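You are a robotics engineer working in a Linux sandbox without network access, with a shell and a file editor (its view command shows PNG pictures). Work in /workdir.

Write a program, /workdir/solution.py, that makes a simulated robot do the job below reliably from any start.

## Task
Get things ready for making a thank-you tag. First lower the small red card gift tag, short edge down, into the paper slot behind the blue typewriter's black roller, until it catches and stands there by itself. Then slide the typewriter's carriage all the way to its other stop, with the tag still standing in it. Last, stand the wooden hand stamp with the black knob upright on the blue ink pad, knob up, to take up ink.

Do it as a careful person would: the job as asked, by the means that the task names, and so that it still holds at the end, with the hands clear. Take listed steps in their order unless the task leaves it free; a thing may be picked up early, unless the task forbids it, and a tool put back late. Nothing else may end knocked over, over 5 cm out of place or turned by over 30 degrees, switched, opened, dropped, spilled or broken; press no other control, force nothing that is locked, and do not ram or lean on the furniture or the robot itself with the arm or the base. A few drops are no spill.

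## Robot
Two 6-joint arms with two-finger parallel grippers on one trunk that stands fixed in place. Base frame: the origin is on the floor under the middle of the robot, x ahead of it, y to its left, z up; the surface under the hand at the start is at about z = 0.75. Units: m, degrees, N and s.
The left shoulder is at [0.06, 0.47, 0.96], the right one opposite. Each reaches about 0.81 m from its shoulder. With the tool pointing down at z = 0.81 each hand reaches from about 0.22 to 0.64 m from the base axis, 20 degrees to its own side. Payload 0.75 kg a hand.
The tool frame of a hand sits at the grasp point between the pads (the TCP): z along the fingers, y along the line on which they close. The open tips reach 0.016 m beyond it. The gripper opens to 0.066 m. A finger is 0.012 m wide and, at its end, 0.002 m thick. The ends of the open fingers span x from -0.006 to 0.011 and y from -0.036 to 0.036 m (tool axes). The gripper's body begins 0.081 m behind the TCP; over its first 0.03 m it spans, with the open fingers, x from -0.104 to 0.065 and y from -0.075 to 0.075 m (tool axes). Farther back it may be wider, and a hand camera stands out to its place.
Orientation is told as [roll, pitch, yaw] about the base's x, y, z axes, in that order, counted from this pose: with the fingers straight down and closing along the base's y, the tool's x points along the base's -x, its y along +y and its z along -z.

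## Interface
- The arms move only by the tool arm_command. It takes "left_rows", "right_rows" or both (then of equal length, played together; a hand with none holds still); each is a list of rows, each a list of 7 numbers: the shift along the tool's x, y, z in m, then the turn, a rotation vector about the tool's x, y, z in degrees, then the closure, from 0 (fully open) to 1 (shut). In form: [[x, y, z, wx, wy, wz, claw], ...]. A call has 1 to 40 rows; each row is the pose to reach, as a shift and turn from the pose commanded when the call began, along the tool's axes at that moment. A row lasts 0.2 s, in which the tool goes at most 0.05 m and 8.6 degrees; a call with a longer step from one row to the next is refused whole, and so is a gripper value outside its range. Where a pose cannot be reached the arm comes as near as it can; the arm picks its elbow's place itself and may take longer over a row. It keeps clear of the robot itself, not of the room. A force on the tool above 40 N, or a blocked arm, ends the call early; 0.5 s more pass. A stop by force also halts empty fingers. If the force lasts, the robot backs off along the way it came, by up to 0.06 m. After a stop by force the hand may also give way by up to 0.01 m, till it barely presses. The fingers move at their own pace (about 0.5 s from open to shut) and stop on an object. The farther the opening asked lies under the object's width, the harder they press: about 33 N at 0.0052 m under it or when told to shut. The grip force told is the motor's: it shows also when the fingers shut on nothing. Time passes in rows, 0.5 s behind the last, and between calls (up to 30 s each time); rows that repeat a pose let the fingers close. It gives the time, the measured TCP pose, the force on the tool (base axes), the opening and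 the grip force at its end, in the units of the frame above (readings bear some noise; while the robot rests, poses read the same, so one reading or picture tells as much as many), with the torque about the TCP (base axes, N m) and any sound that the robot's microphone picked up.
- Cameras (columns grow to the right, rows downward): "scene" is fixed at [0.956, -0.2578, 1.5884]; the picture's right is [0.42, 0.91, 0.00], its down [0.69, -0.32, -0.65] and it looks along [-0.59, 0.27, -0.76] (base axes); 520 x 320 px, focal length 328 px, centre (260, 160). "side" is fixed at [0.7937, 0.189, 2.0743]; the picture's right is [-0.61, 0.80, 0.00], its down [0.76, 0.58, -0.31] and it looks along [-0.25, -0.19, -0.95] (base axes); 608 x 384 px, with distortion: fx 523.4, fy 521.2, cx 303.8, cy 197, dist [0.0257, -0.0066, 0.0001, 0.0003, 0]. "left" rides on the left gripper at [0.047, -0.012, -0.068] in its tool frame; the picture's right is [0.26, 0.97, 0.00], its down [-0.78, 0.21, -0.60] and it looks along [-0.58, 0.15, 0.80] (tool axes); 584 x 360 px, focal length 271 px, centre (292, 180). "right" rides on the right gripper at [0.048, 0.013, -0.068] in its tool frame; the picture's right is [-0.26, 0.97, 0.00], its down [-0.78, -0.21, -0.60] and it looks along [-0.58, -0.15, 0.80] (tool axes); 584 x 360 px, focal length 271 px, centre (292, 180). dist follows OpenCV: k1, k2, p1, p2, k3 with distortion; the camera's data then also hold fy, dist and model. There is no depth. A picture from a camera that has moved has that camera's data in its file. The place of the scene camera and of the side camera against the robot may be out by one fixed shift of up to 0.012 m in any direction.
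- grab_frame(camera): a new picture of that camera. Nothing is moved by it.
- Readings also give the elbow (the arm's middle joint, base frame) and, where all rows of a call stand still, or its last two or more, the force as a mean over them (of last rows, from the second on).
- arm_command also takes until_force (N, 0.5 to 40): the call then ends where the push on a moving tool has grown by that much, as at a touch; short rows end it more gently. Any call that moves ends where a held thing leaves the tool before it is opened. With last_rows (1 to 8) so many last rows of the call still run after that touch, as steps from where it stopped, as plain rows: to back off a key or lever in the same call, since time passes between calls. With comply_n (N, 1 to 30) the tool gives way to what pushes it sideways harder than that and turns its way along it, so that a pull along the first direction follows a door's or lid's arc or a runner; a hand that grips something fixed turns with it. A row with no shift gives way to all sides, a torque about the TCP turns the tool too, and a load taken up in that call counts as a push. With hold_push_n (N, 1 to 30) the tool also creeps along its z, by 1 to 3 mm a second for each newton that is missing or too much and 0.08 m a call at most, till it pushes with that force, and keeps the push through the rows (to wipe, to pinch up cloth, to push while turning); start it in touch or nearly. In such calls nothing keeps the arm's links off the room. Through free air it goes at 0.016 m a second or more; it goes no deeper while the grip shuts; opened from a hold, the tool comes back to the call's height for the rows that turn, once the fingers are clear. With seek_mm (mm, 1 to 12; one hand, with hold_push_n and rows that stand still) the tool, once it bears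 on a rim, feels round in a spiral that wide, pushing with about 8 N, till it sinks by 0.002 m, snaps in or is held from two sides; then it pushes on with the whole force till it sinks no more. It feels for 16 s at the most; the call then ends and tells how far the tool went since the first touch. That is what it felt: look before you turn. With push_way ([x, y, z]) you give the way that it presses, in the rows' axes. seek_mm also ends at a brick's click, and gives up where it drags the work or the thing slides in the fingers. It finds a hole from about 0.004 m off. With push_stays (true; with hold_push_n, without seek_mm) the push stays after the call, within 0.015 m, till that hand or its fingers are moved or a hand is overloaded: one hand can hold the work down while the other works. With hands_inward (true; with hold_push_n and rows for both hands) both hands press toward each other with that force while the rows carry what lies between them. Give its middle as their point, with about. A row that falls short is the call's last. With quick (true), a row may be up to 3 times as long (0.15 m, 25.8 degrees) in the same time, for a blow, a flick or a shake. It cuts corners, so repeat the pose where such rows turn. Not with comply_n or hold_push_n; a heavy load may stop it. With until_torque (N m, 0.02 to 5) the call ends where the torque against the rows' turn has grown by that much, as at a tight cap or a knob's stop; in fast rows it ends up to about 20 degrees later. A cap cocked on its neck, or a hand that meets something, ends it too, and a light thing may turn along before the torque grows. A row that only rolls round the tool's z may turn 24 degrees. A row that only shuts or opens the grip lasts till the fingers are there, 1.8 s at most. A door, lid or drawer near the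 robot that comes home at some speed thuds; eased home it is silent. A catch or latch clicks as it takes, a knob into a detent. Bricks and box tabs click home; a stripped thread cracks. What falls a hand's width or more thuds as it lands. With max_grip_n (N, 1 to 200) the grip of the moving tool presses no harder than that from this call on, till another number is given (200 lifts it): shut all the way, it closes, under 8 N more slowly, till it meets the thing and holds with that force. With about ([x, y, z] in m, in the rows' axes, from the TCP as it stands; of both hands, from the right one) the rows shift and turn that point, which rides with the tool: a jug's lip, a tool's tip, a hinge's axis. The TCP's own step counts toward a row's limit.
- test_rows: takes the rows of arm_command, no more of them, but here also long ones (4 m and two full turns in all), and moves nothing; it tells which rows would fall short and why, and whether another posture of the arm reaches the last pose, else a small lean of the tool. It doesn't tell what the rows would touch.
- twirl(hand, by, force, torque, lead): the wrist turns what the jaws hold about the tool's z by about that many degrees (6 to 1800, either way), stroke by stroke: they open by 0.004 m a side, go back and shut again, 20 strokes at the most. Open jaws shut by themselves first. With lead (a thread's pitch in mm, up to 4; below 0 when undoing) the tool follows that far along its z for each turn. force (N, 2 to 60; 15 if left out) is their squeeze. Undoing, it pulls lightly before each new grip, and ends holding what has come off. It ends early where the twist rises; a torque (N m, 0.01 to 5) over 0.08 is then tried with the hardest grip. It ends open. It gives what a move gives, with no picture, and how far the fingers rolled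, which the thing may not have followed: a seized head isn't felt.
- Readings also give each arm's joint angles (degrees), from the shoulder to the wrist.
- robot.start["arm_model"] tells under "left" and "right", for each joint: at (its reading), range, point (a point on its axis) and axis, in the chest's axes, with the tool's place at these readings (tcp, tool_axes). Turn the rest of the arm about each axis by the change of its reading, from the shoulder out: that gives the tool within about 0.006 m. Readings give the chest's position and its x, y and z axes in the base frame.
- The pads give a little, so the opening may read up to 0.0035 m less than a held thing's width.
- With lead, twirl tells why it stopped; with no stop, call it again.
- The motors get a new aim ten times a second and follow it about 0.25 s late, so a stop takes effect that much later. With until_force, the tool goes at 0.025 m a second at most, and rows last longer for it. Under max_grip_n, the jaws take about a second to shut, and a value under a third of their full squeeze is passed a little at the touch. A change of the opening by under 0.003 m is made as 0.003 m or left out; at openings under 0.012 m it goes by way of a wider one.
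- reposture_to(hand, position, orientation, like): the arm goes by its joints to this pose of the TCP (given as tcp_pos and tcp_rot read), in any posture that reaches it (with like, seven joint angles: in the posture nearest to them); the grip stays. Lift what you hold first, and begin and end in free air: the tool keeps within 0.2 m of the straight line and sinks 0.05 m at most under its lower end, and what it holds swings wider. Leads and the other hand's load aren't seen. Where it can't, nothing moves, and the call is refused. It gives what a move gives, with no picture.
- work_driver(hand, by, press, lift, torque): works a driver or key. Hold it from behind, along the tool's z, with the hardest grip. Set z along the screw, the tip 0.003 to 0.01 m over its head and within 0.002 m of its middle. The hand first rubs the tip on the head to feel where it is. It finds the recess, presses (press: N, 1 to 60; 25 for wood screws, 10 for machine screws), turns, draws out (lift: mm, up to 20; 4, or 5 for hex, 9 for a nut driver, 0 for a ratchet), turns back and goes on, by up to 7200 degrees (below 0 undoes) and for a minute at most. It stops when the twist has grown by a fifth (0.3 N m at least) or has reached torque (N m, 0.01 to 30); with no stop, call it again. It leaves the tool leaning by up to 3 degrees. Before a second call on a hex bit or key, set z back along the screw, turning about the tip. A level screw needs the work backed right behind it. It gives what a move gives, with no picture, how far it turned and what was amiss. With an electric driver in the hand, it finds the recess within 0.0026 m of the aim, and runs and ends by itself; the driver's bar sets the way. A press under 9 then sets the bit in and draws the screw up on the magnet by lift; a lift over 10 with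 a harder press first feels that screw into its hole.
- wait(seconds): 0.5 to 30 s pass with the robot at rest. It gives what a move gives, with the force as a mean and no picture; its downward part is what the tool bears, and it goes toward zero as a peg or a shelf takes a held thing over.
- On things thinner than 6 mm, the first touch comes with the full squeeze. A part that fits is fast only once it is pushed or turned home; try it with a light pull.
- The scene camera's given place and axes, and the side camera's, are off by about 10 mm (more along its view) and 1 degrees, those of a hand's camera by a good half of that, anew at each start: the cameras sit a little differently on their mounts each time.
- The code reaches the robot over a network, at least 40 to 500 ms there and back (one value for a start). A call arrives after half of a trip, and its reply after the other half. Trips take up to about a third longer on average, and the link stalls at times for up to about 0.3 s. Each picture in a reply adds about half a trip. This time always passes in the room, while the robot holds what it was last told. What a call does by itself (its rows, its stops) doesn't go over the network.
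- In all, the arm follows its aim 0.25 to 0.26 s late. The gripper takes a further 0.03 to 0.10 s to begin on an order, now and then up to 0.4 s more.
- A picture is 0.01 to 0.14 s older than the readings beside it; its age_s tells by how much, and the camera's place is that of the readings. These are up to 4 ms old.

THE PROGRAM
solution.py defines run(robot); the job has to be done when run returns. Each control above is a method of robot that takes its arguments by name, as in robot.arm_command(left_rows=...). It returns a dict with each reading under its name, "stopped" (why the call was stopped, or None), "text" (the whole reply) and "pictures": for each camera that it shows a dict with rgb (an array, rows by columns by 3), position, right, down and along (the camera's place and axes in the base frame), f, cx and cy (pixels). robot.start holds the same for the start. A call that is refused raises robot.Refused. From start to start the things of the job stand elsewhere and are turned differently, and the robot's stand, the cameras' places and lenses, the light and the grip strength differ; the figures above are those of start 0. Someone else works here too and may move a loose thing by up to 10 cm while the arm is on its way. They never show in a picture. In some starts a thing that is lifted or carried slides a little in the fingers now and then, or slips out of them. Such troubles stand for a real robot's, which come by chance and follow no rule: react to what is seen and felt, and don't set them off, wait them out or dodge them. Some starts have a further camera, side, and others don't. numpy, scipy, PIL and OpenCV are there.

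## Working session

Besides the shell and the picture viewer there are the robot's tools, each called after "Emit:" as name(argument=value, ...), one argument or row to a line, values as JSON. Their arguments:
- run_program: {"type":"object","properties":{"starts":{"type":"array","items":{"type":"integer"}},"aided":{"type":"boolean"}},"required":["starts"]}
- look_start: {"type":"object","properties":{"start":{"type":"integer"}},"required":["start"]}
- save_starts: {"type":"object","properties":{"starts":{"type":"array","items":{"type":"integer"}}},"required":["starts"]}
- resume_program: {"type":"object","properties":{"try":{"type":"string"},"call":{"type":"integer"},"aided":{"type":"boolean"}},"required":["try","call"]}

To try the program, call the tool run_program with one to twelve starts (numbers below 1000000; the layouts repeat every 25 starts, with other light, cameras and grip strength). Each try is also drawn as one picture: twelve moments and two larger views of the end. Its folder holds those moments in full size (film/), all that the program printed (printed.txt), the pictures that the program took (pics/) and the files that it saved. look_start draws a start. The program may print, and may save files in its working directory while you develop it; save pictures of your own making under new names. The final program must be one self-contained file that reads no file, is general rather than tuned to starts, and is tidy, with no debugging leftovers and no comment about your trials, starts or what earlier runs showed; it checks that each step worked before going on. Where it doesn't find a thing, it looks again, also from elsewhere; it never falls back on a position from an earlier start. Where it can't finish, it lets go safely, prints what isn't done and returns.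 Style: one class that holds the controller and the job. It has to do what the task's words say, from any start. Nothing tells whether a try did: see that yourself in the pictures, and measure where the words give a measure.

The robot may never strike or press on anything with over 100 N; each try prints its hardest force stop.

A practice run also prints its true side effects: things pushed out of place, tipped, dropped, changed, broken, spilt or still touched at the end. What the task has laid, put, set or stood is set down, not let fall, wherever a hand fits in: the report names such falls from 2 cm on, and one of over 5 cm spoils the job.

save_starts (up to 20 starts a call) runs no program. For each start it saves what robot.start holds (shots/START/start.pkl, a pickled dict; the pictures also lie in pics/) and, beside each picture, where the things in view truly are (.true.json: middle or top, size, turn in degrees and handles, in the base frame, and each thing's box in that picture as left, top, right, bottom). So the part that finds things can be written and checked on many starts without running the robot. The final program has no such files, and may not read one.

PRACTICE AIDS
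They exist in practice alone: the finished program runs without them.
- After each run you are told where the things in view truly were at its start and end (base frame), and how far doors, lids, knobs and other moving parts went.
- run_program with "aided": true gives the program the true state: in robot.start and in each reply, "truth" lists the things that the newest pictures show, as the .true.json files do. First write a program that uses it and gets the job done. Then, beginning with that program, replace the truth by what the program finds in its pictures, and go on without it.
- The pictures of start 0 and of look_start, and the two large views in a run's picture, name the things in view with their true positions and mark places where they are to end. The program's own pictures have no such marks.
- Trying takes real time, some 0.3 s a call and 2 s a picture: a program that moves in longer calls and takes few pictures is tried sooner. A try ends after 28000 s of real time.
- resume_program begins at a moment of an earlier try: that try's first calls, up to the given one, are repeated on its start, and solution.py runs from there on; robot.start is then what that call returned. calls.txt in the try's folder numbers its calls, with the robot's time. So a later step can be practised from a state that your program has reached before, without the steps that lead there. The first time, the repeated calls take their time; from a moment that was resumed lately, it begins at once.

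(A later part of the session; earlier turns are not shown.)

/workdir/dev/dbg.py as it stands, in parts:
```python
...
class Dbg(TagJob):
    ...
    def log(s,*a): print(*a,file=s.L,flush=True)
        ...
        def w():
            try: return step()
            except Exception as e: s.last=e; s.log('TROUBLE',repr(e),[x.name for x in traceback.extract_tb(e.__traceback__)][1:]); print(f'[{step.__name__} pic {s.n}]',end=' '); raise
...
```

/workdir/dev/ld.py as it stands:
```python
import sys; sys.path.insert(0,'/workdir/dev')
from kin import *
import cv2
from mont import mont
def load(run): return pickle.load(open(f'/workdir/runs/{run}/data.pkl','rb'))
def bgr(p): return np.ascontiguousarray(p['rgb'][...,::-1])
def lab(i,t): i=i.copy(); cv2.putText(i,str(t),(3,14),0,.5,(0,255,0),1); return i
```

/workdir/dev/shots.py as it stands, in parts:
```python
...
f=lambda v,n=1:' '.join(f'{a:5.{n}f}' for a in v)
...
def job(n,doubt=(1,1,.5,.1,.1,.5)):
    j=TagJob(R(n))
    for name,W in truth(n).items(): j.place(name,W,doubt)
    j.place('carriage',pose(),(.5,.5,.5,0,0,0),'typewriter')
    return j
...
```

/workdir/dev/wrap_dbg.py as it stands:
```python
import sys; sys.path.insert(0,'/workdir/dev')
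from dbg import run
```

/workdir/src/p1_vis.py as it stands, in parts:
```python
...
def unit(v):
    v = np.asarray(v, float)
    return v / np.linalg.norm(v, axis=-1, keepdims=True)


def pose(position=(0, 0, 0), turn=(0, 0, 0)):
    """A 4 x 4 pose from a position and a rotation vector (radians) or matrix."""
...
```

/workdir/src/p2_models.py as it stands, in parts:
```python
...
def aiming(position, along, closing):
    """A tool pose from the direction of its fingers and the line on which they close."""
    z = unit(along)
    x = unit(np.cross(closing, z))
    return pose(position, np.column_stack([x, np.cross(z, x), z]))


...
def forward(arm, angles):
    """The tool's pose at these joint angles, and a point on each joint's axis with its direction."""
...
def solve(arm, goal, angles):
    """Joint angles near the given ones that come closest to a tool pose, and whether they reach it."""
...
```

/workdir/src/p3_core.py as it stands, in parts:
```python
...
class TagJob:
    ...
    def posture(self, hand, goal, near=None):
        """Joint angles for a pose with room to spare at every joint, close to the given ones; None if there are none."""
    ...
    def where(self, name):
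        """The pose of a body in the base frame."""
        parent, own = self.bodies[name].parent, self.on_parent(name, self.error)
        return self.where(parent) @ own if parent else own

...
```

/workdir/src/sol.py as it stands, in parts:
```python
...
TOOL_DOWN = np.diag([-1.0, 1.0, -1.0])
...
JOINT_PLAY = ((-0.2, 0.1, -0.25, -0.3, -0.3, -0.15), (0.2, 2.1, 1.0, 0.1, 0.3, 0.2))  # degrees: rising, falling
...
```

```bash
cd /workdir && cat runs/024_start18/printed.txt; awk '/STEP slide_carriage/,/STEP ink_stamp/' runs/024_start18/log.txt | grep -v TEXT | cut -c1-260 | grep -v "^PIC" | head -70
```

```text
[slide_carriage pic 33] Setback: the carriage is short of its stop.
The job is done.
STEP slide_carriage
r swing   517  -239  1006 | e  -0.9   0.5  -3.6 0.7 | q    14    23    76    34    76    94 | lag  0.22  0.28  0.04 -0.47  0.07 -0.14 | F     6     1     5  t 148 
r grip 0.045 0.0452 0.0 F     1    -1     1 
r glide   517  -214   896 | e  -0.4   2.3   4.7 0.4 | q    17    30    84    38    62    86 | lag  0.03  0.08 -0.44 -0.85  0.71  0.74 | F     5     1     6  t 152 
r glide   517  -214   896 | e  -0.5   2.3   0.8 0.1 | q    17    31    85    39    61    86 | lag  0.46  0.13 -0.25 -0.62  0.35  0.74 | F     4     2     7  t 153 
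   fit  typewriter 0.92 538.5 -44.1 751.9 rot  -0.0  -0.1   0.3 | q   0.5   0.3  -0.3   0.7  -1.7   1.9 | h   0.3  -1.7   1.2   0.2   0.4  -0.1
   fit  carriage   0.83 travel 0.4 | q   0.5   0.3  -0.3   0.7  -1.7   1.9 | h  -0.1  -0.8  -0.4   0.1   0.7  -0.0
r glide   517  -198   856 | e   1.1  -0.9   1.1 0.4 | q    18    35    84    40    57    84 | lag -0.32  0.08  1.01 -0.21  0.33 -0.05 | F   -16    -7     4  t 158 
r grip 0 0.0258 19.6 F    -2    -2     7 
r haul   517  -167   856 | e   0.0 -26.7  -0.1 0.7 | q    19    36    83    39    57    85 | lag  0.00  0.00  0.00  0.00  0.00  0.00 | F    -5     2    -2 M -0.14 -0.34 -0.17 t 163 stopped in row 6 (right hand): the force on the tool passed its limit 
r haul   517  -162   856 | e  -0.6   0.0   0.0 1.3 | q    23    38    80    38    56    89 | lag -4.53 -0.14  1.33 -2.69 -0.04  0.76 | F   -22   -32    -3 M -0.03 -0.31 -0.68 t 166 
r haul   517  -132   856 | e  -0.4 -24.5  -0.0 0.9 | q    23    38    79    38    56    90 | lag  0.00  0.00  0.00  0.00  0.00  0.00 | F     6     7    -2 M -0.08 -0.35 -0.31 t 167 stopped in row 2 (right hand): the force on the tool passed its limit 
r haul   517  -124   856 | e  -0.8 -10.3   0.1 1.5 | q    26    40    76    36    56    94 | lag  0.00  0.00  0.00  0.00  0.00  0.00 | F     7     7    -0 M -0.10 -0.33 -0.28 t 170 stopped in row 13 (right hand): the force on the tool passed its limit
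r haul   517  -103   856 | e  -0.7 -15.8  -0.0 1.9 | q    27    41    73    35    56    97 | lag  0.00  0.00  0.00  0.00  0.00  0.00 | F     5     4    -1 M -0.07 -0.41 -0.25 t 173 stopped in row 12 (right hand): the force on the tool passed its limit
r haul   517  -103   856 | e  -0.8 -13.3   0.1 2.1 | q    28    41    73    35    56    97 | lag  0.00  0.00  0.00  0.00  0.00  0.00 | F     2     3    -2 M -0.10 -0.47 -0.27 t 176 stopped in row 10 (right hand): the force on the tool passed its limit
r haul   517  -103   856 | e  -0.7 -11.2   0.1 2.4 | q    28    41    73    34    56    98 | lag  0.00  0.00  0.00  0.00  0.00  0.00 | F     2     2    -1 M -0.10 -0.34 -0.16 t 179 stopped in row 10 (right hand): the force on the tool passed its limit
r haul   517  -103   856 | e  -0.8 -10.4   0.1 2.6 | q    28    41    73    34    56    98 | lag  0.00  0.00  0.00  0.00  0.00  0.00 | F    -4    -0    -2 M -0.08 -0.45 -0.19 t 182 stopped in row 11 (right hand): the force on the tool passed its limit
r relax   516  -114   856 | e  -0.1   0.1  -0.1 0.1 | q    28    41    73    34    56    98 | lag  0.04  1.43  0.42 -0.10 -0.04 -0.09 | F    -1     0   -10  t 183 
r grip 0.04 0.0397 0.0 F    -2    -0    -7 
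r glide   516  -134   907 | e   2.5  -0.1  13.4 1.6 | q    26    34    72    33    62    99 | lag  0.10  1.59  0.72  0.33 -0.21 -0.57 | F    -2    -0    -9  t 187 
r glide   516  -134   907 | e   1.7   1.1   9.3 1.3 | q    26    35    73    33    61   100 | lag -0.17 -0.86 -0.18  0.21 -0.14 -0.16 | F    -5    -4     3  t 188 
r glide   516  -134   907 | e   1.4   1.3   5.4 0.8 | q    26    35    73    33    62   100 | lag -0.09 -0.93  0.70  0.21 -0.57  0.37 | F   -20   -10    -2  t 189 
r glide   518  -132  1000 | e  -1.9  -1.4   5.4 0.8 | q    26    31    63    29    74   108 | lag -0.12  1.02  1.54  0.19 -0.73 -0.74 | F    -1     1    -8  t 190 
   fit  typewriter 0.99 538.4 -43.6 751.9 rot  -0.0  -0.0   0.3 | q   0.5   0.3  -0.3   0.7  -1.7   1.9 | h  -0.1  -0.9  -0.5   0.1   0.5  -0.0
   fit  carriage   0.92 travel 83.7 | q   0.5   0.3  -0.3   0.7  -1.7   1.9 | h   0.0  -0.9  -0.7   0.1   0.5  -0.0
r swing   428   -90  1012 | e  -0.7  -1.6  -6.9 1.1 | q    45    33    52     0    92    -6 | lag -0.21  0.32  0.73  0.37 -0.10  0.18 | F   -19   -20    -9  t 195 
   fit  typewriter 0.90 537.9 -44.3 751.8 rot   0.0  -0.0   0.3 | q   0.4   0.3  -0.3   0.8  -1.7   1.9 | h  -1.2  -1.0  -0.3   0.1   0.5  -0.2
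   fit  carriage   0.88 travel 84.0 | q   0.5   0.3  -0.3   0.8  -1.7   1.9 | h  -0.5  -1.0  -0.3   0.1   0.4  -0.2
   refi carriage   0.90 travel 84.1 | q   0.5   0.3  -0.3   0.8  -1.7   1.9 | h  -0.3  -0.8  -0.3   0.2   0.3  -0.2
   refi tag        0.98  err   1.0  -3.0  -0.7   0.7   7.6  -1.6 | foot  -6.2  -6.3  84.0 tilt  -7.5  -0.6   1.0 | q   0.5   0.3  -0.3   0.8  -1.7   1.9 | h  -0.2  -0.7  -0.3   0.2   0.3  -0.2
TROUBLE Trouble('the carriage is short of its stop') ['slide_carriage']
REGROUP Trouble('the carriage is short of its stop')
l swing   380   420  1000 | e  -5.6  -1.0  -4.2 1.1 | q     9    -5   108     1    78     8 | lag  0.38 -0.15  1.01 -0.09  0.16 -0.04 | F   -14     2    -4  t 199 
r swing   380  -420  1000 | e   1.6   1.0  -8.9 2.0 | q     9    -3   107    -1    79     7 | lag  0.15  1.91 -0.37 -0.02  0.35 -0.44 | F    17     4     3  t 201 
   fit  typewriter 0.95 537.2 -43.3 752.0 rot   0.0  -0.0   0.3 | q  15.9  11.4  14.9  -0.2  -0.1  -0.3 | h 
   fit  carriage   0.96 travel 84.0 | q  15.1  11.9  16.4  -0.3  -0.1  -0.3 | h 
   refi pad        0.99 633.6 380.8 748.0 rot   0.1   0.0  36.3 | q  15.2  11.4  16.5  -0.3  -0.1  -0.3 | h 
   refi stamp      0.82 265.0 325.8 749.1 rot   0.1  -0.1  27.8 | q  15.2  11.7  16.5  -0.3  -0.1  -0.3 | h 
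   fit  typewriter 1.00 538.4 -44.6 751.9 rot  -0.0  -0.1   0.2 | q  13.7   2.0  10.6   0.3   0.1  -0.1 | h 
   fit  carriage   0.95 travel 83.9 | q  13.3   2.1  10.6   0.4   0.1  -0.1 | h 
   refi pad        0.62 634.1 379.6 748.0 rot   0.1  -0.0  36.2 | q  13.3   1.6  10.9   0.3   0.1  -0.1 | h 
   find pad        0.00 633.7 380.6 748.0 rot   0.1   0.0  36.3 | q  13.3   2.1  10.6   0.4   0.1  -0.1 | h 
   refi stamp      0.98 264.8 325.8 748.9 rot   0.1  -0.1  27.8 | q  13.7   2.3  10.7   0.4   0.1  -0.1 | h 
r swing   516  -156  1006 | e  -2.4  -3.9  -8.6 1.3 | q    23    29    67    32    75   105 | lag -0.16  0.20  0.97 -0.45  0.25 -0.35 | F   -18    -9    -4  t 211 
r grip 0.045 0.0447 0.1 F    -2    -1    -1 
r glide   516  -131   896 | e  -3.2  -0.1  -9.1 1.4 | q    26    38    74    36    60    97 | lag -0.06  0.17 -0.26 -0.59  0.59  0.32 | F     5     1     6  t 216 
r glide   516  -131   896 | e  -3.2   0.3 -11.2 1.1 | q    26    38    75    36    60    97 | lag  0.31  2.40  0.15 -0.21  0.24 -0.00 | F    18    10    -2  t 217 
r glide   516  -131   896 | e  -1.2  -0.7  -6.2 1.1 | q    26    37    74    36    60    98 | lag  0.33  2.61  1.17 -0.20 -0.43  0.28 | F    -2     0    -9  t 218 
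r glide   516  -131   896 | e   0.3   0.0  -2.1 0.1 | q    26    37    74    36    60    97 | lag  0.34  2.61  1.14 -0.35  0.16  0.31 | F     0     1    -7  t 219 
   fit  typewriter 0.88 538.1 -44.9 751.8 rot  -0.0  -0.1   0.2 | q   0.4   0.3  -0.3   0.8  -1.7   1.9 | h   0.9  -0.1  -0.6   0.2   0.3  -0.1
   fit  carriage   0.91 travel 84.2 | q   0.4   0.3  -0.3   0.8  -1.7   1.9 | h   0.8   0.1  -0.9   0.2   0.4  -0.1
r glide   516  -116   855 | e  -1.8  -1.7  -0.6 0.5 | q    27    41    75    38    55    95 | lag -0.18 -0.53  0.47 -0.29  0.08  0.54 | F     4    -2    10  t 223 
r glide   516  -116   855 | e  -1.1   0.1  -0.5 0.4 | q    27    41    74    38    56    95 | lag -0.20 -0.32  1.19 -0.11 -0.21  0.30 | F   -19   -10     4  t 224 
r grip 0 0.0258 19.9 F   -10    -6     3 
r haul   517  -107   855 | e   0.1  -2.8  -0.1 0.6 | q    28    42    73    37    56    96 | lag -3.26 -0.37  1.26 -1.43  0.36  0.17 | F   -14   -29     9 M  0.16  0.28 -0.03 t 229 
r haul   517  -105   855 | e   0.2  -1.9  -0.3 0.7 | q    28    42    72    37    56    96 | lag -3.15 -0.30  1.13 -1.58  0.27  0.38 | F   -23   -31     7 M  0.28 -0.36 -0.41 t 230 
r haul   517  -103   855 | e   0.0  -4.0  -0.3 0.7 | q    28    42    72    37    56    96 | lag -3.37 -0.44  1.40 -1.48  0.44  0.16 | F    -6    -5     0 M  0.09 -0.28 -0.24 t 232 
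r haul   517  -103   855 | e   0.0  -4.0  -0.3 0.7 | q    28    42    72    37    56    96 | lag -3.36 -0.43  1.40 -1.48  0.44  0.16 | F    -7    -4    -1 M  0.12 -0.31 -0.24 t 233 
r relax   517  -107   854 | e  -0.1  -3.2   0.0 0.8 | q    28    42    72    37    57    97 | lag -0.32  1.10  0.63 -0.08  0.71  0.31 | F    -5    14    -8  t 234 
r grip 0.04 0.0409 3.1 F     9    12    -3 
r glide   525  -144   903 | e  17.3 -29.2   9.0 2.9 | q    21    36    72    32    64   100 | lag -2.81  1.55  0.69 -1.75  0.64  0.55 | F    -3    -0   -10  t 238 
r glide   525  -144   903 | e  16.6 -30.1   4.4 2.8 | q    21    36    72    32    64    99 | lag -3.33 -1.04  0.06 -1.91  0.85  0.59 | F     4    -1     6  t 239 
r glide   525  -144   903 | e  13.5 -26.8  -1.6 2.7 | q    21    36    73    33    63    99 | lag -3.29 -1.11  0.75 -1.69  0.63  0.42 | F    -6    -2     3  t 241 
r glide   525  -144   903 | e  14.8 -27.1  -1.1 2.9 | q    21    36    73    34    63    99 | lag -3.42 -1.29  1.61 -1.38  0.39  0.24 | F   -11    -5     2  t 242 
r glide   525  -144   903 | e  16.0 -25.2   1.7 2.9 | q    21    36    72    33    63    99 | lag -3.25 -1.18  1.30 -1.60  0.30  0.52 | F   -21    -7    -1  t 244 
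r glide   541  -169  1000 | e  -0.6   0.5   3.2 1.0 | q    22    32    61    29    76   108 | lag -3.01  1.46  1.40 -1.07 -0.01 -0.09 | F    -1    -1    -8  t 246 
   fit  typewriter 1.00 539.2 -44.5 751.8 rot  -0.0  -0.0   0.3 | q   0.4   0.3  -0.3   0.8  -1.7   1.9 | h   0.6  -0.0  -0.8   0.2   0.4  -0.1
   fit  carriage   0.97 travel 89.7 | q   0.4   0.3  -0.3   0.8  -1.7   1.9 | h   0.7  -0.0  -0.8   0.2   0.3  -0.1
r swing   429   -85  1012 | e  -0.1  -1.1  -7.5 0.9 | q    46    35    49    -0    93    -6 | lag -0.11  0.27  0.95  0.10 -0.49  0.46 | F    -9   -10    -3  t 250 
   fit  typewriter 0.89 538.5 -44.8 751.7 rot   0.0  -0.0   0.3 | q   0.4   0.3  -0.2   0.8  -1.7   1.8 | h   0.1  -0.8  -0.5   0.3   0.5  -0.4
```

```bash
cd /workdir && for r in 024_start19 024_start23 024_start42 023_start14 023_start15 023_start17 023_start7; do echo $r; grep -E "haul|relax" runs/$r/log.txt | grep "^r" | cut -c1-52,128-220; done
```

```text
024_start19
r haul   463  -178   854 | e   0.4  -0.2   0.1 0.7 |-0.10 | F   -13   -23     7 M  0.02  0.56  0.36 t 203 
r haul   464  -148   854 | e   0.4   1.2   0.3 0.8 | 0.28 | F   -14   -25     5 M  0.14  0.54  0.27 t 204 
r haul   464  -118   854 | e   0.7   1.6   0.4 0.8 |-0.21 | F   -13   -26     6 M  0.12  0.52  0.29 t 206 
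r haul   464  -116   854 | e   0.7   0.1   0.4 0.7 | 0.06 | F   -15   -28     6 M  0.09  0.38  0.14 t 207 
r haul   464  -114   854 | e   0.6  -1.9   0.4 1.0 |-0.07 | F   -21   -32     7 M  0.15 -0.15 -0.23 t 209 
r relax   464  -116   854 | e  -0.1  -0.4  -0.2 0.1  -0.01 | F     0    -0     0  t 210 
024_start23
r haul   511  -175   856 | e  -0.1   6.4   0.5 0.8 | 0.09 | F    -7   -17     4 M  0.01  0.44  0.13 t 205 
r haul   511  -145   856 | e  -0.0   4.8   0.8 0.9 | 0.21 | F    -6   -18     2 M  0.13  0.49  0.12 t 207 
r haul   511  -118   856 | e  -0.0   4.0   0.8 0.8 | 0.46 | F   -12   -21     1 M  0.20 -0.38 -0.42 t 209 
r haul   511  -116   856 | e   0.2   2.2   0.8 1.0 | 0.47 | F   -15   -24     3 M  0.20 -0.26 -0.30 t 210 
r haul   511  -114   856 | e   0.2   0.4   0.7 1.2 | 0.41 | F   -15   -26     4 M  0.04 -0.26 -0.16 t 211 
r relax   511  -114   856 | e   0.1  -0.4  -0.2 0.1  -0.24 | F    -5    -3    -2  t 212 
024_start42
r haul   467  -177   856 | e  -0.5  -1.9   0.3 0.6 | 0.48 | F   -11   -24     6 M -0.11  0.59  0.25 t 204 
r haul   468  -147   856 | e  -0.3  -1.3   0.4 0.8 | 0.90 | F   -13   -26     7 M  0.03  0.61  0.15 t 206 
r haul   468  -117   856 | e  -0.5  -0.9   0.2 0.8 | 0.85 | F   -13   -27     6 M -0.03  0.74  0.23 t 208 
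r haul   468  -115   856 | e  -0.4  -1.6   0.2 1.0 | 0.99 | F   -18   -30     7 M  0.15  0.03 -0.28 t 209 
r haul   468  -113   856 | e  -0.2  -4.0   0.1 1.2 | 0.00 | F     2     0     2 M -0.07 -0.43 -0.42 t 210 stopped in row 2 (right hand): the forc
r haul   468  -113   856 | e  -0.4  -3.5   0.3 1.0 | 0.97 | F   -14   -31     2 M  0.01  0.65  0.09 t 212 
r relax   467  -116   856 | e   0.1  -0.5  -0.0 0.1  -0.05 | F     0    -0    -8  t 214 
023_start14
r haul   460  -174   853 | e  -0.0   5.0   0.1 0.7 | 0.55 | F    -8   -16     3 M -0.19  0.02 -0.10 t 159 
r haul   460  -144   853 | e  -0.3   4.9   0.1 1.0 |-0.14 | F    -7   -18     2 M  0.14  0.45  0.14 t 160 
r haul   460  -118   853 | e  -0.1   4.1   0.3 1.0 | 0.42 | F    -6   -18     2 M  0.01  0.49  0.14 t 162 
r haul   460  -116   853 | e  -0.3   2.4  -0.1 1.1 | 0.17 | F    -9   -22     6 M -0.09 -0.04  0.07 t 163 
r haul   460  -114   853 | e  -0.3   0.9  -0.1 1.1 |-0.07 | F   -12   -26     5 M -0.10  0.06  0.15 t 164 
r relax   460  -113   853 | e   0.1  -0.4  -0.1 0.0  -0.19 | F     4     2    -2  t 165 
023_start15
r haul   469  -226   853 | e   0.1  -3.6  -1.2 1.4 |-0.27 | F   -18   -27     5 M  0.10 -0.01 -0.14 t 171 
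r haul   469  -197   853 | e   0.3  -3.3  -1.1 1.3 |-0.27 | F   -17   -28     4 M  0.09  0.35  0.13 t 172 
r haul   469  -168   853 | e  -0.0  -2.6  -1.4 1.2 |-0.45 | F   -18   -29     6 M  0.05  0.62  0.22 t 174 
r haul   469  -162   853 | e  -0.2  -2.2  -1.4 1.2 |-0.42 | F   -17   -30     6 M  0.09  0.67  0.20 t 175 
r haul   469  -160   853 | e  -0.2  -2.6  -1.3 1.3 |-0.31 | F   -18   -31     5 M  0.15  0.23 -0.07 t 176 
r haul   469  -159   853 | e  -0.1  -3.7  -1.3 1.3 |-0.32 | F   -17   -32     6 M  0.23  0.15 -0.10 t 177 
r haul   469  -158   853 | e   0.0  -4.0  -1.3 1.4 |-0.21 | F   -17   -31     6 M  0.21 -0.25 -0.33 t 178 
r relax   469  -162   852 | e  -0.3  -0.3   0.1 0.2  -0.10 | F    -6    -2    -3  t 180 
023_start17
023_start7
r haul   510  -178   854 | e  -0.4   2.9   0.3 0.5 | 0.33 | F    -8   -18     4 M -0.13  0.57  0.34 t 151 
r haul   510  -148   854 | e  -0.6   2.9   0.5 0.7 | 0.38 | F    -8   -20     4 M  0.05  0.63  0.30 t 153 
r haul   510  -120   854 | e  -0.8   2.3   0.6 0.7 |-0.14 | F    -9   -20     3 M  0.01  0.46  0.27 t 154 
r haul   510  -118   854 | e  -0.6   0.5   0.5 0.8 |-0.02 | F   -19   -27     5 M  0.13 -0.15 -0.14 t 156 
r haul   510  -116   854 | e  -0.6  -1.4   0.5 0.9 |-0.21 | F   -19   -29     7 M  0.11 -0.12 -0.12 t 156 
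r relax   510  -117   854 | e   0.3  -0.7  -0.0 0.2   0.06 | F    11     5     0  t 158 
```

```bash
cd /workdir && grep -n -B1 -A1 "t 23[0-3] " runs/024_start18/log.txt | cut -c1-420; grep -h "TEXT" runs/0[12]*/log.txt | sed 's/[0-9][0-9.]*/N/g' | sort | uniq -c | sort -rn | head -20 | cut -c1-330; grep -n "" runs/024_start18/calls.txt | sed -n 95,120p | cut -c1-200
```

```text
215-r haul   517  -107   855 | e   0.1  -2.8  -0.1 0.6 | q    28    42    73    37    56    96 | lag -3.26 -0.37  1.26 -1.43  0.36  0.17 | F   -14   -29     9 M  0.16  0.28 -0.03 t 229 
216:r haul   517  -105   855 | e   0.2  -1.9  -0.3 0.7 | q    28    42    72    37    56    96 | lag -3.15 -0.30  1.13 -1.58  0.27  0.38 | F   -23   -31     7 M  0.28 -0.36 -0.41 t 230 
217:r haul   517  -103   855 | e   0.0  -4.0  -0.3 0.7 | q    28    42    72    37    56    96 | lag -3.37 -0.44  1.40 -1.48  0.44  0.16 | F    -6    -5     0 M  0.09 -0.28 -0.24 t 232 
218:r haul   517  -103   855 | e   0.0  -4.0  -0.3 0.7 | q    28    42    72    37    56    96 | lag -3.36 -0.43  1.40 -1.48  0.44  0.16 | F    -7    -4    -1 M  0.12 -0.31 -0.24 t 233 
219-r relax   517  -107   854 | e  -0.1  -3.2   0.0 0.8 | q    28    42    72    37    57    97 | lag -0.32  1.10  0.63 -0.08  0.71  0.31 | F    -5    14    -8  t 234 
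     23    TEXT ['stopped in row N (right hand): the force on the tool passed its limit at N N (the readings are from after the stop); the commanded pose is now the measured one']
     17    TEXT ['stops so far: N, the hardest at N N']
     11    TEXT ['stops so far: N, the hardest at N N', 'stopped in row N (right hand): the force on the tool passed its limit at N N (the readings are from after the stop); the commanded pose is now the measured one']
      9    TEXT ["right hand out of reach, approached as far as the arm can: row N (row N: the arm can't take that pose from this posture; short by N m and N degrees)"]
      2    TEXT ['right hand out of reach, approached as far as the arm can: row N (row N: joint N at its end (N is at the shoulder); short by N m and N degrees)']
      1    TEXT ['stopped in row N (right hand): the held thing left the tool; the commanded pose is now the measured one']
95:95 211.0 s reposture_to
96:96 213.7 s arm_command
97:97 215.6 s arm_command
98:98 216.6 s arm_command
99:99 217.8 s arm_command
100:100 218.9 s arm_command
101:101 219.2 s grab_frame
102:102 223.1 s arm_command
103:103 224.2 s arm_command
104:104 226.6 s arm_command
105:105 228.7 s arm_command
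106:106 230.1 s arm_command
107:107 231.8 s arm_command
108:108 233.0 s arm_command
109:109 234.5 s arm_command
110:110 236.4 s arm_command
111:111 238.0 s arm_command
112:112 239.4 s arm_command
113:113 240.8 s arm_command
114:114 242.3 s arm_command
115:115 243.8 s arm_command
116:116 245.6 s arm_command
117:117 246.0 s grab_frame
118:118 249.9 s reposture_to
119:119 250.3 s grab_frame
120:120 255.2 s reposture_to
```

```bash
cd /workdir && cp solution.py dev/wrap_keep.py && cat > solution.py <<'E'
import sys; sys.path.insert(0,'/workdir/src')
from sol import *
def run(robot):
    print({k:v for k,v in robot.start.items() if k.startswith('right') or k in('stopped',)})
    print(robot.start['text'][-700:])
    r=robot.start
    turn = Rotation.from_euler("xyz", r["right_tcp_rot"], degrees=True).as_matrix() @ TOOL_DOWN
    d=turn.T@np.array([0,0.002,0])
    for k in range(3):
        r=robot.arm_command(right_rows=[list(d/2)+[0,0,0,1],list(d)+[0,0,0,1]])
        print(k,r['stopped'],r['right_wrist_force'],r['right_tcp_pos'],[l for l in r['text'].split('\n') if not l.startswith(('left','right_','chest'))])
E
ls runs/024_start18/film | head -3; head -5 runs/024_start18/calls.txt
```

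```text
00_0s.png
01_21s.png
02_48s.png
1 2.2 s reposture_to
2 2.6 s grab_frame
3 5.2 s reposture_to
4 5.5 s grab_frame
5 8.2 s grab_frame
```

Emit:
resume_program(
  try="024_start18",
  call=106,
)

```text
start 18: the program ran to its end; ended at 234 s after 3 calls; force stops 7, the hardest at 40 N; side effects: typewriter carriage is still touched; picture: runs/025_start18/film.png
truly, at the start (base frame, m): gift tag middle [0.58, -0.33, 0.819], turned -90.0 degrees; typewriter paper slot top [0.536, -0.05, 0.833], turned -90.0 degrees; typewriter carriage middle [0.519, -0.048, 0.846], slid to 0.0 (shut 0.0, open 0.09); thanks stamp middle [0.265, 0.32, 0.784], turned 28.0 degrees; blue ink pad middle [0.634, 0.372, 0.757], turned -144.0 degrees; digit 8 key middle [0.378, -0.095, 0.819], slid to -0.0 (shut 0.0, open 0.009); digit 9 key middle [0.378, -0.117, 0.819], slid to -0.0 (shut 0.0, open 0.009); digit 7 key middle [0.378, -0.072, 0.819], slid to -0.0 (shut 0.0, open 0.009); digit 0 key middle [0.378, -0.14, 0.819], slid to -0.0 (shut 0.0, open 0.009); digit 6 key middle [0.378, -0.05, 0.819], slid to -0.0 (shut 0.0, open 0.009); letter i key middle [0.357, -0.106, 0.81], slid to -0.0 (shut 0.0, open 0.009); letter u key middle [0.357, -0.084, 0.81], slid to -0.0 (shut 0.0, open 0.009); letter o key middle [0.357, -0.129, 0.81], slid to -0.0 (shut 0.0, open 0.009); letter y key middle [0.357, -0.061, 0.81], slid to -0.0 (shut 0.0, open 0.009); digit 5 key middle [0.378, -0.027, 0.819], slid to -0.0 (shut 0.0, open 0.009); letter p key middle [0.357, -0.151, 0.81], slid to -0.0 (shut 0.0, open 0.009)
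truly, at the end (base frame, m): gift tag middle [0.539, 0.038, 0.883], turned -90.0 degrees; typewriter paper slot top [0.536, 0.04, 0.833], turned -90.0 degrees; typewriter carriage middle [0.519, 0.042, 0.846], slid to 0.09 (shut 0.0, open 0.09); thanks stamp middle [0.265, 0.32, 0.784], turned 28.0 degrees; blue ink pad middle [0.634, 0.372, 0.757], turned -144.0 degrees; typewriter middle [0.415, -0.05, 0.796], turned -90.0 degrees; digit 9 key middle [0.378, -0.117, 0.819], slid to -0.0 (shut 0.0, open 0.009); digit 8 key middle [0.378, -0.095, 0.819], slid to -0.0 (shut 0.0, open 0.009); digit 0 key middle [0.378, -0.14, 0.819], slid to -0.0 (shut 0.0, open 0.009); digit 7 key middle [0.378, -0.072, 0.819], slid to -0.0 (shut 0.0, open 0.009); digit 6 key middle [0.378, -0.05, 0.819], slid to -0.0 (shut 0.0, open 0.009); letter i key middle [0.357, -0.106, 0.81], slid to -0.0 (shut 0.0, open 0.009); letter o key middle [0.357, -0.129, 0.81], slid to -0.0 (shut 0.0, open 0.009); digit 5 key middle [0.378, -0.027, 0.819], slid to -0.0 (shut 0.0, open 0.009); letter u key middle [0.357, -0.084, 0.81], slid to -0.0 (shut 0.0, open 0.009); letter p key middle [0.357, -0.151, 0.81], slid to -0.0 (shut 0.0, open 0.009)
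truly, parts that move: typewriter carriage slides from 0 (shut) to 90 (open) mm: 0 at the start, 0 to 90 on the way, 90 at the end; digit 8 key slides from 0 (shut) to 9 (open) mm: -0 at the start, -0 to -0 on the way, -0 at the end; digit 9 key slides from 0 (shut) to 9 (open) mm: -0 at the start, -0 to -0 on the way, -0 at the end; digit 7 key slides from 0 (shut) to 9 (open) mm: -0 at the start, -0 to -0 on the way, -0 at the end; digit 0 key slides from 0 (shut) to 9 (open) mm: -0 at the start, -0 to -0 on the way, -0 at the end; digit 6 key slides from 0 (shut) to 9 (open) mm: -0 at the start, -0 to -0 on the way, -0 at the end; letter i key slides from 0 (shut) to 9 (open) mm: -0 at the start, -0 to -0 on the way, -0 at the end; letter u key slides from 0 (shut) to 9 (open) mm: -0 at the start, -0 to -0 on the way, -0 at the end
{'stopped': None, 'right_tcp_pos': [0.5135, -0.1156, 0.851], 'right_tcp_rot': [0.4, 33.4, -86.8], 'right_wrist_force': [-22.1, -31.7, 7.2], 'right_torque': [0.35, -0.36, -0.42], 'right_width': 0.0258, 'right_grasp_force': 19.9, 'right_joint angles': [28.1, 42.4, 0.0, 72.0, 36.9, 55.9, 96.4], 'right_elbow': [0.2769, -0.3539, 1.142], "right joints allow a turn about the tool's z of": [80.0, -270.0]}
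e: [-3.5, 0.0, 1.4]
left_torque: [-0.05, 0.05, 0.01]
left_width: 0.0661
left_grasp_force: 0.0
left_joint angles: [8.9, -4.3, 0.0, 107.1, 1.4, 77.4, 7.8]
left_elbow: [0.0961, 0.464, 1.2639]
right_tcp_pos: [0.5135, -0.1156, 0.851]
right_tcp_rot: [0.4, 33.4, -86.8]
right_wrist_force: [-22.1, -31.7, 7.2]
right_torque: [0.35, -0.36, -0.42]
right_width: 0.0258
right_grasp_force: 19.9
right_joint angles: [28.1, 42.4, 0.0, 72.0, 36.9, 55.9, 96.4]
right_elbow: [0.2769, -0.3539, 1.142]
right joints allow a turn about the tool's z of: [80.0, -270.0]
chest position: [-0.0002, -0.0003, 0.96]
chest axes: [[1.0, 0.0, 0.0002], [0.0, 1.0, 0.0005], [-0.0002, -0.0005, 1.0]]
stops so far: 7, the hardest at 40 N
0 None [-11.5, -6.4, -0.5] [0.5133, -0.1157, 0.851] ['time: 231.8', "right joints allow a turn about the tool's z of: [70.0, -270.0]", 'stops so far: 7, the hardest at 40 N']
1 None [-17.4, -10.7, -1.1] [0.5133, -0.1157, 0.851] ['time: 233.0', "right joints allow a turn about the tool's z of: [70.0, -270.0]", 'stops so far: 7, the hardest at 40 N']
2 None [-25.0, -16.3, -0.2] [0.5134, -0.1157, 0.851] ['time: 234.2', "right joints allow a turn about the tool's z of: [70.0, -270.0]", 'stops so far: 7, the hardest at 40 N']
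```

```bash
cd /workdir && cp dev/wrap_dbg.py solution.py && cd dev && cat > t_push.py <<'E'
from shots import *
import re
j=job(18); arm=j.arms['right']
def J(q):
    tool,p,a=forward(arm,q); return np.hstack([np.cross(a,tool[:3,3]-p),a])
# stiffness from logged hauls
X=[];Y=[]
for p in glob.glob('/workdir/runs/0[12]*/log.txt'):
    for l in open(p):
        if l.startswith('r haul') and 'stopped' not in l and ' M ' in l:
            s=l.split('|'); q=np.array(s[2].split()[1:],float); lag=np.array(s[3].split()[1:],float); w=s[4].split(); W=np.array(w[1:4]+w[5:8],float)
            X.append(J(q)@W); Y.append(lag)
X=np.array(X);Y=np.array(Y); print(len(X))
for k in range(6):
    c=np.polyfit(X[:,k],Y[:,k],1); print(k,c.round(2),'tau',X[:,k].mean().round(2),X[:,k].std().round(2),'res',np.median(abs(np.polyval(c,X[:,k])-Y[:,k])).round(2))
play=np.array(JOINT_PLAY); give=np.array([1.3,.22,.25,1,1.5,5.5])
for sx,sy in((.536,-.05),(.486,0)):
  print(sx,sy)
  for ax in (0,15,30):
    out=''
    for ay in (10,35,50,65):
        d=unit([np.tan(np.radians(ax)),np.tan(np.radians(ay)),-1]); cl=np.cross(d,(0,1,0))
        T=aiming((sx-.022,sy-.155+.09,.854),d,cl); q=j.posture('right',T,np.array([20,35,85,35,60,85.]))
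        if q is None: out+=' | none'; continue
        way=solve(arm,pose((0,.005,0))@forward(arm,q)[0],q)[0]-q
        tau=np.where(way>0,*play)/give
        W=np.linalg.solve(J(q),tau); F=W[:3]+(0,-12,0)
        out+=f' | {ay}: {f(F,0)} ={np.linalg.norm(F):.0f} q3 {q[2]:.0f} q5 {q[4]:.0f}'
    print(ax,out)
E
python t_push.py
```

```text
110
0 [ 0.19 -1.67] tau -6.43 1.49 res 0.15
1 [0.01 0.09] tau 0.2 1.05 res 0.12
2 [0.07 0.67] tau 6.45 1.63 res 0.13
3 [ 0.44 -0.39] tau -2.53 0.57 res 0.18
4 [ 0.23 -0.64] tau 2.98 0.82 res 0.13
5 [1.01 0.05] tau 0.18 0.11 res 0.2
0.536 -0.05
0  | 10:   -27   -31    -7 =42 q3 56 q5 71 | 35:   -21   -23    -4 =32 q3 75 q5 53 | 50:   -20   -21    -2 =29 q3 81 q5 52 | 65:   -19   -20     0 =28 q3 84 q5 59
15  | 10:   -19   -28    -5 =34 q3 73 q5 50 | 35:   -17   -23    -3 =29 q3 87 q5 35 | 50:   -18   -21    -2 =28 q3 90 q5 40 | 65:   -17   -20     0 =26 q3 91 q5 53
30  | 10:   -15   -26    -4 =31 q3 85 q5 34 | 35:   -15   -23    -3 =28 q3 96 q5 16 | 50:   -16   -21    -2 =27 q3 98 q5 28 | 65:   -16   -20     1 =26 q3 97 q5 46
0.486 0
0  | 10:   -23   -33    -6 =40 q3 59 q5 68 | 35:   -18   -25    -4 =31 q3 80 q5 47 | 50:   -17   -23    -2 =29 q3 88 q5 45 | 65:   -16   -22     0 =27 q3 92 q5 53
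15  | 10:   -16   -30    -5 =34 q3 74 q5 50 | 35:   -15   -25    -4 =29 q3 90 q5 29 | 50:   -15   -23    -2 =28 q3 96 q5 33 | 65:   -15   -22     0 =27 q3 97 q5 47
30  | 10:   -13   -29    -5 =32 q3 85 q5 37 | 35:   -13   -26    -4 =29 q3 98 q5 10 | 50:   -14   -23    -2 =28 q3 102 q5 21 | 65:   -14   -22     0 =26 q3 102 q5 42
```

```bash
cd /workdir && grep -n -E "haul|relax|grip|typewriter|TEXT" runs/018_start1/log.txt | awk -F: '$1>108' | cut -c1-250 | head -40; cat dev/fric.py | head -50
```

```text
109:   fit  typewriter 0.98 487.4   1.6 751.2 rot  -0.7   0.1   0.3 | q   0.0   0.1  -0.0  -1.5   0.5  -3.2 | h   0.8   0.4   2.0   0.4  -0.1   0.1
113:   fit  typewriter 0.90 487.2   1.5 751.2 rot  -0.7   0.1   0.3 | q   0.3   0.1  -0.4   0.9  -0.9   3.2 | h   0.8   0.8   0.4   0.5  -0.3   0.0
116:r grip 0.03 0.0304 0.0 F     3     1     4 
120:   fit  typewriter 0.98 487.3   1.5 751.2 rot  -0.7   0.1   0.3 | q   0.0   0.0   0.0  -1.5   0.5  -3.2 | h   0.8   0.3   2.1   0.4  -0.2   0.1
124:   fit  typewriter 0.95 487.4   1.8 751.1 rot  -0.7   0.1   0.3 | q   0.3   0.2  -0.4   0.9  -0.9   3.2 | h   1.5   0.7  -0.6   0.4  -0.2   0.1
130:   fit  typewriter 0.99 488.7   1.6 751.2 rot  -0.6   0.1   0.2 | q  -0.2   0.2  -0.3  -1.5   0.7  -3.4 | h   0.1   0.5   2.8   0.4  -0.1  -0.1
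135:   fit  typewriter 1.00 487.4   2.3 751.9 rot  -0.6   0.1   0.3 | q  -0.1  -0.1  -0.1  -1.6   0.8  -3.1 | h   0.8   0.7   2.8   0.2   0.2   0.1
142:   fit  typewriter 1.00 487.4   2.6 752.5 rot  -0.5  -0.0   0.4 | q  -0.1  -0.2  -0.3  -1.6   1.0  -3.0 | h   0.2   0.0   2.5   0.1   0.1  -0.0
148:l grip 0.044 0.044 0.0 F   -14     4    -4 
160:l grip 0 0.0226 29.0 F    -3     3     5 
167:r grip 0.045 0.0454 0.0 F    11     4    -3 
170:   fit  typewriter 0.81 488.8  -0.8 752.7 rot  -0.5  -0.0   0.2 | q  -0.1  -0.1  -0.2   0.9  -1.0   3.0 | h   0.5  -0.3  -0.8   0.4  -0.0   0.0
173:r grip 0 0.0258 16.9 F   -13    -8     4 
174:   TEXT ['stopped in row 4 (right hand): the held thing left the tool; the commanded pose is now the measured one']
175:r haul   467  -123   858 | e  -7.6 -16.0  -9.4 1.7 | q    29    32    92    42    48    87 | lag  0.00  0.00  0.00  0.00  0.00  0.00 | F     1     1    -1 M  0.08 -0.22 -0.24 t 170 stopped in row 4 (right hand): the held thing left the tool; the 
176:r relax   459  -139   849 | e  -0.1   0.3   1.8 0.3 | q    29    32    92    41    49    87 | lag  0.10  1.14  0.34 -0.43  0.12  0.15 | F     3    -0    -7  t 171 
177:r grip 0.04 0.04 0.1 F     6     3    -7 
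183:   fit  typewriter 0.00 488.7  -0.7 752.7 rot  -0.5   0.0   0.2 | q  -0.1  -0.1  -0.1   0.9  -1.0   3.0 | h   0.2  -0.5  -1.7   0.2   0.2  -0.0
184:   find typewriter 0.00 488.7  -0.7 752.7 rot  -0.5   0.0   0.2 | q  -0.1  -0.1  -0.1   0.9  -1.0   3.0 | h   0.2  -0.5  -1.7   0.2   0.2  -0.0
186:r grip 0.045 0.045 0.1 F     1    -0     6 
189:   fit  typewriter 0.00 488.7  -0.7 752.7 rot  -0.5   0.0   0.2 | q  -0.1  -0.1  -0.1   0.9  -1.0   3.0 | h   0.2  -0.5  -1.7   0.2   0.2  -0.0
193:r grip 0 0.0 0.0 F     0     2     4 
194:r relax   465  -141   857 | e   1.0   0.2  -0.4 0.3 | q    28    32    92    41    49    88 | lag  0.02  0.30 -0.02 -0.17 -0.03 -0.11 | F     8     4    -2  t 201 
195:r grip 0.04 0.04 0.0 F     2     2    -3 
199:   fit  typewriter 0.00 488.7  -0.7 752.7 rot  -0.5   0.0   0.2 | q  -0.1  -0.1  -0.1   0.9  -1.0   3.0 | h   0.2  -0.5  -1.7   0.2   0.2  -0.0
200:   find typewriter 0.86 463.9  29.9 750.8 rot  -0.1   0.1   3.3 | q  -0.1  -0.1  -0.1   0.9  -1.0   3.0 | h   0.0  -0.4  -1.4   0.2   0.2  -0.0
204:r grip 0.045 0.045 0.0 F     3     0     5 
207:   fit  typewriter 0.88 464.2  29.5 751.8 rot  -0.3  -0.2   3.2 | q  -0.0   0.0  -0.3   0.9  -0.9   2.9 | h  -0.0  -0.6  -0.3   0.3   0.3  -0.0
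210:r grip 0 0.0258 17.9 F   -14    -9     3 
211:r haul   448   -85   857 | e   0.1  -4.4  -0.2 1.0 | q    34    34    87    39    48    93 | lag -2.90 -1.35  1.19 -1.67  0.04 -0.32 | F   -13   -29     4 M -0.03  0.08 -0.12 t 230 
212:r haul   446   -58   857 | e  -0.2  -0.3  -0.3 1.1 | q    38    37    82    37    48    98 | lag -4.03 -1.02  0.82 -2.29  0.11  0.25 | F    -6   -33     3 M  0.00  0.52  0.20 t 232 
213:   TEXT ['stopped in row 5 (right hand): the force on the tool passed its limit at 40 N (the readings are from after the stop); the commanded pose is now the measured one']
214:r haul   445   -32   857 | e  -0.0  -0.8  -0.2 1.4 | q    40    39    77    34    48   102 | lag  0.00  0.00  0.00  0.00  0.00  0.00 | F     3     1     4 M  0.05 -0.35 -0.16 t 234 stopped in row 5 (right hand): the force on the tool passed its l
215:   TEXT ['stopped in row 7 (right hand): the force on the tool passed its limit at 40 N (the readings are from after the stop); the commanded pose is now the measured one']
216:r haul   445   -30   857 | e   0.1  -2.8  -0.2 1.3 | q    40    39    77    35    48   102 | lag  0.00  0.00  0.00  0.00  0.00  0.00 | F     2     2     2 M  0.02 -0.26 -0.13 t 237 stopped in row 7 (right hand): the force on the tool passed its l
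217:   TEXT ['stopped in row 7 (right hand): the force on the tool passed its limit at 40 N (the readings are from after the stop); the commanded pose is now the measured one']
218:r haul   445   -29   857 | e   0.1  -4.0  -0.2 1.5 | q    40    39    77    34    48   103 | lag  0.00  0.00  0.00  0.00  0.00  0.00 | F     2     1     2 M  0.10 -0.36 -0.23 t 239 stopped in row 7 (right hand): the force on the tool passed its l
219:r relax   445   -33   857 | e   0.0  -0.0   0.0 0.1 | q    40    39    77    34    48   103 | lag  0.06  0.18 -0.10 -0.35  0.26  0.12 | F     9     6     3  t 240 
220:r grip 0.04 0.0398 0.1 F     9     6     0 
224:   fit  typewriter 0.94 464.9  30.0 751.9 rot  -0.3  -0.2   3.0 | q  -0.0   0.0  -0.2   0.9  -1.0   3.0 | h  -0.1  -1.0  -0.7   0.2   0.4   0.1
from ld import *
from plot import *
st=pickle.load(open('shots/8/start.pkl','rb')); K={h:Kin(st,h) for h in('left','right')}
S=[[[] for j in range(6)] for _ in range(2)]
for r,c in zip(sys.argv[1:],CS):
    D=load(r); prev={}
    for h,tag,t,qc,qm,F,T in D['data']:
        p,R,P,A=K[h].fk(qm,True); tau=np.cross(A,p-P)@np.array(F)+A@np.array(T)
        d=np.sign(qc-prev.get(h,qc))*(np.abs(qc-prev.get(h,qc))>0.5); prev[h]=qc
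        rad=lambda X:np.hypot(X[0]-P[0][0],X[1]-P[0][1])
        if h=='left': continue
        for j in range(6):
            mk={1:'^',-1:'v',0:'.'}[int(d[j])]
            S[0][j].append((tau[j],(qm-qc)[j],c,mk))
            S[1][j].append((rad(P[4]) if j!=2 else rad(P[4])-rad(P[2]),(qm-qc)[j],c,mk))
cv2.imwrite('view/b.png',mont([panel(S[i][j],f'J{j+1} dq vs '+('tau','reach')[i]) for i in range(2) for j in range(6)],3))
```

```bash
cd /workdir && python - <<'E'
import glob,numpy as np
for p in sorted(glob.glob('runs/0[12]*/log.txt'),key=lambda p:(int(p.split('start')[1].split('/')[0])%25,p)):
    H=[l for l in open(p) if l.startswith('r haul')]
    if not H: continue
    l=H[1] if len(H)>1 else H[0]; s=l.split('|'); w=s[4].split(); F=np.array(w[1:4],float)
    print(p.split('/')[1].ljust(12),s[0][7:],'e_y',s[1].split()[2],'lag',s[3].split()[1],'F',F,round(np.linalg.norm(F)),len(H),sum('stopped' in h for h in H))
E
```

```text
015_start0     498  -117   856  e_y 3.1 lag -2.62 F [-13. -22.   3.] 26 6 1
017_start0     515  -146   854  e_y 0.9 lag -2.72 F [-10. -21.   5.] 24 5 0
018_start0     514  -146   855  e_y 1.5 lag -2.66 F [-12. -21.   2.] 24 6 0
018_start1     448   -85   857  e_y -4.4 lag -2.90 F [-13. -29.   4.] 32 6 4
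023_start1     467   -89   857  e_y -2.7 lag -2.97 F [-16. -30.   4.] 34 6 1
019_start2     460  -146   854  e_y 3.6 lag -2.39 F [ -5. -18.   3.] 19 7 0
015_start3     461  -172   857  e_y -4.1 lag -4.29 F [ -7. -31.   1.] 32 7 5
017_start3     475  -145   851  e_y 1.4 lag -3.82 F [ -8. -30.   4.] 31 6 1
018_start3     474  -147   854  e_y 0.7 lag -3.81 F [ -9. -30.   5.] 32 6 2
015_start6     468  -125   854  e_y 2.8 lag -2.28 F [-11. -21.   3.] 24 6 1
023_start7     510  -148   854  e_y 2.9 lag -2.63 F [ -8. -20.   4.] 22 5 0
019_start10    463  -145   858  e_y 0.8 lag -2.30 F [ -8. -20.   4.] 22 6 0
019_start11    472  -143   853  e_y -1.5 lag -2.70 F [-14. -26.   6.] 30 6 1
019_start12    472  -143   856  e_y -2.8 lag -3.11 F [-13. -27.   4.] 30 6 0
019_start13    466   -96   855  e_y -3.2 lag -2.98 F [-10. -27.   4.] 29 6 0
023_start14    460  -144   853  e_y 4.9 lag -2.26 F [ -7. -18.   2.] 19 5 0
023_start15    469  -197   853  e_y -3.3 lag -3.06 F [-17. -28.   4.] 33 7 0
024_start42    468  -147   856  e_y -1.3 lag -2.73 F [-13. -26.   7.] 30 6 1
024_start18    517  -162   856  e_y 0.0 lag -4.53 F [-22. -32.  -3.] 39 12 7
024_start19    464  -148   854  e_y 1.2 lag -2.44 F [-14. -25.   5.] 29 5 0
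017_start20    466  -142   856  e_y 0.8 lag -2.40 F [-10. -22.   5.] 25 5 0
018_start20    466  -143   857  e_y -0.6 lag -2.66 F [-10. -23.   5.] 26 6 0
023_start20    467  -143   857  e_y 0.8 lag -2.42 F [-11. -22.   3.] 25 5 0
024_start23    511  -145   856  e_y 4.8 lag -2.65 F [ -6. -18.   2.] 19 5 0
015_start24    460  -199   855  e_y 4.9 lag -2.06 F [ -8. -16.   2.] 18 6 0
```

```bash
cd /workdir/dev && cat > t_push.py <<'E'
from shots import *
j=job(18); arm=j.arms['right']
def Jv(q):
    tool,p,a=forward(arm,q); return np.cross(a,tool[:3,3]-p)
Q=[];L=[];F=[];K=[]
for p in glob.glob('/workdir/runs/02[34]*/log.txt')+glob.glob('/workdir/runs/019*/log.txt'):
    if 'start18' in p: continue
    for l in open(p):
        if l.startswith(('r haul','r glide','r swing')) and 'stopped' not in l:
            s=l.split('|'); Q.append(np.array(s[2].split()[1:],float)); L.append(np.array(s[3].split()[1:],float)); F.append(np.array(s[4].split()[1:4],float)); K.append(l[2]=='h')
L=np.array(L);F=np.array(F);K=np.array(K);print(len(L))
# F = pinv(Jv) (k*lag + c)
A=np.vstack([np.hstack([np.linalg.pinv(Jv(q))*l,np.linalg.pinv(Jv(q))[:,1:3]]) for q,l in zip(Q,L)])
x=np.linalg.lstsq(A,F.ravel(),rcond=None)[0]; r=(A@x).reshape(-1,3)-F; print(x.round(2),r.std(0),r[K].std(0))
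t1=np.array([Jv(q)[0]@f_ for q,f_ in zip(Q,F)]); d=L[:,0]-t1/x[0]; print('J1 check',np.percentile(d,[0,1,50,99,100]).round(2))
play=np.array(JOINT_PLAY)
for sx,sy in((.536,-.05),(.486,0)):
  print(sx,sy)
  for ax in (0,15,25,35):
    out=''
    for ay in (20,35,45,55):
        d=unit([np.tan(np.radians(ax)),np.tan(np.radians(ay)),-1]); cl=np.cross(d,(0,1,0))
        T=aiming((sx-.022,sy-.155+.09,.854),d,cl); q=j.posture('right',T,np.array([20,35,85,35,60,85.]))
        if q is None: out+=' | none'; continue
        way=solve(arm,pose((0,.005,0))@forward(arm,q)[0],q)[0]-q
        P=np.linalg.pinv(Jv(q)); W=P@(x[:6]*np.where(way>0,*play))+P[:,1:3]@x[6:]+(0,-19,0)
        out+=f' | {ay}: {f(W,0)} ={np.linalg.norm(W):.0f} q3 {q[2]:.0f} q5 {q[4]:.0f}'
    print(ax,out)
E
python t_push.py
```

```text
609
[ 1.64000e+00  2.48000e+00  7.06000e+00  5.54000e+00  2.39000e+00
  3.49709e+03 -2.26000e+00 -1.91000e+00] [6.53389042 4.04131543 4.39647851] [3.67603189 2.43857539 1.70754628]
J1 check [-1.7  -1.39  0.1   1.59  1.88]
0.536 -0.05
0  | 20:   -10   -27     4 =29 q3 65 q5 62 | 35:   -11   -28     4 =31 q3 75 q5 53 | 45:   -14   -31     6 =34 q3 79 q5 52 | 55:   -14   -31     6 =35 q3 83 q5 54
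15  | 20:   -11   -29     5 =31 q3 79 q5 41 | 35:   -15   -32     6 =36 q3 87 q5 35 | 45:   -16   -32     7 =37 q3 90 q5 37 | 55:   -16   -33     7 =37 q3 91 q5 44
25  | 20:   -13   -29     6 =33 q3 87 q5 29 | 35:   -16   -33     7 =37 q3 93 q5 22 | 45:   -17   -33     7 =38 q3 95 q5 27 | 55:   -17   -34     7 =38 q3 96 q5 37
35  | 20:   -15   -30     6 =34 q3 94 q5 19 | 35:   -18   -34     8 =39 q3 99 q5 9 | 45:   -19   -34     8 =40 q3 101 q5 18 | 55:   -20   -35     8 =41 q3 101 q5 31
0.486 0
0  | 20:    -9   -29     4 =30 q3 69 q5 58 | 35:   -10   -30     5 =32 q3 80 q5 47 | 45:   -13   -33     6 =36 q3 86 q5 45 | 55:   -13   -34     6 =37 q3 90 q5 47
15  | 20:   -10   -30     5 =32 q3 82 q5 39 | 35:   -11   -32     6 =35 q3 90 q5 29 | 45:   -15   -35     7 =38 q3 94 q5 30 | 55:   -15   -35     7 =39 q3 97 q5 37
25  | 20:   -11   -31     6 =33 q3 88 q5 29 | 35:   -13   -33     7 =36 q3 96 q5 17 | 45:   -16   -36     8 =40 q3 99 q5 20 | 55:   -16   -36     8 =40 q3 101 q5 31
35  | 20:   -13   -31     6 =34 q3 93 q5 -23 | 35:   -14   -33     7 =37 q3 100 q5 5 | 45:   -17   -36     8 =40 q3 103 q5 11 | 55:   -18   -37     8 =42 q3 105 q5 25
```

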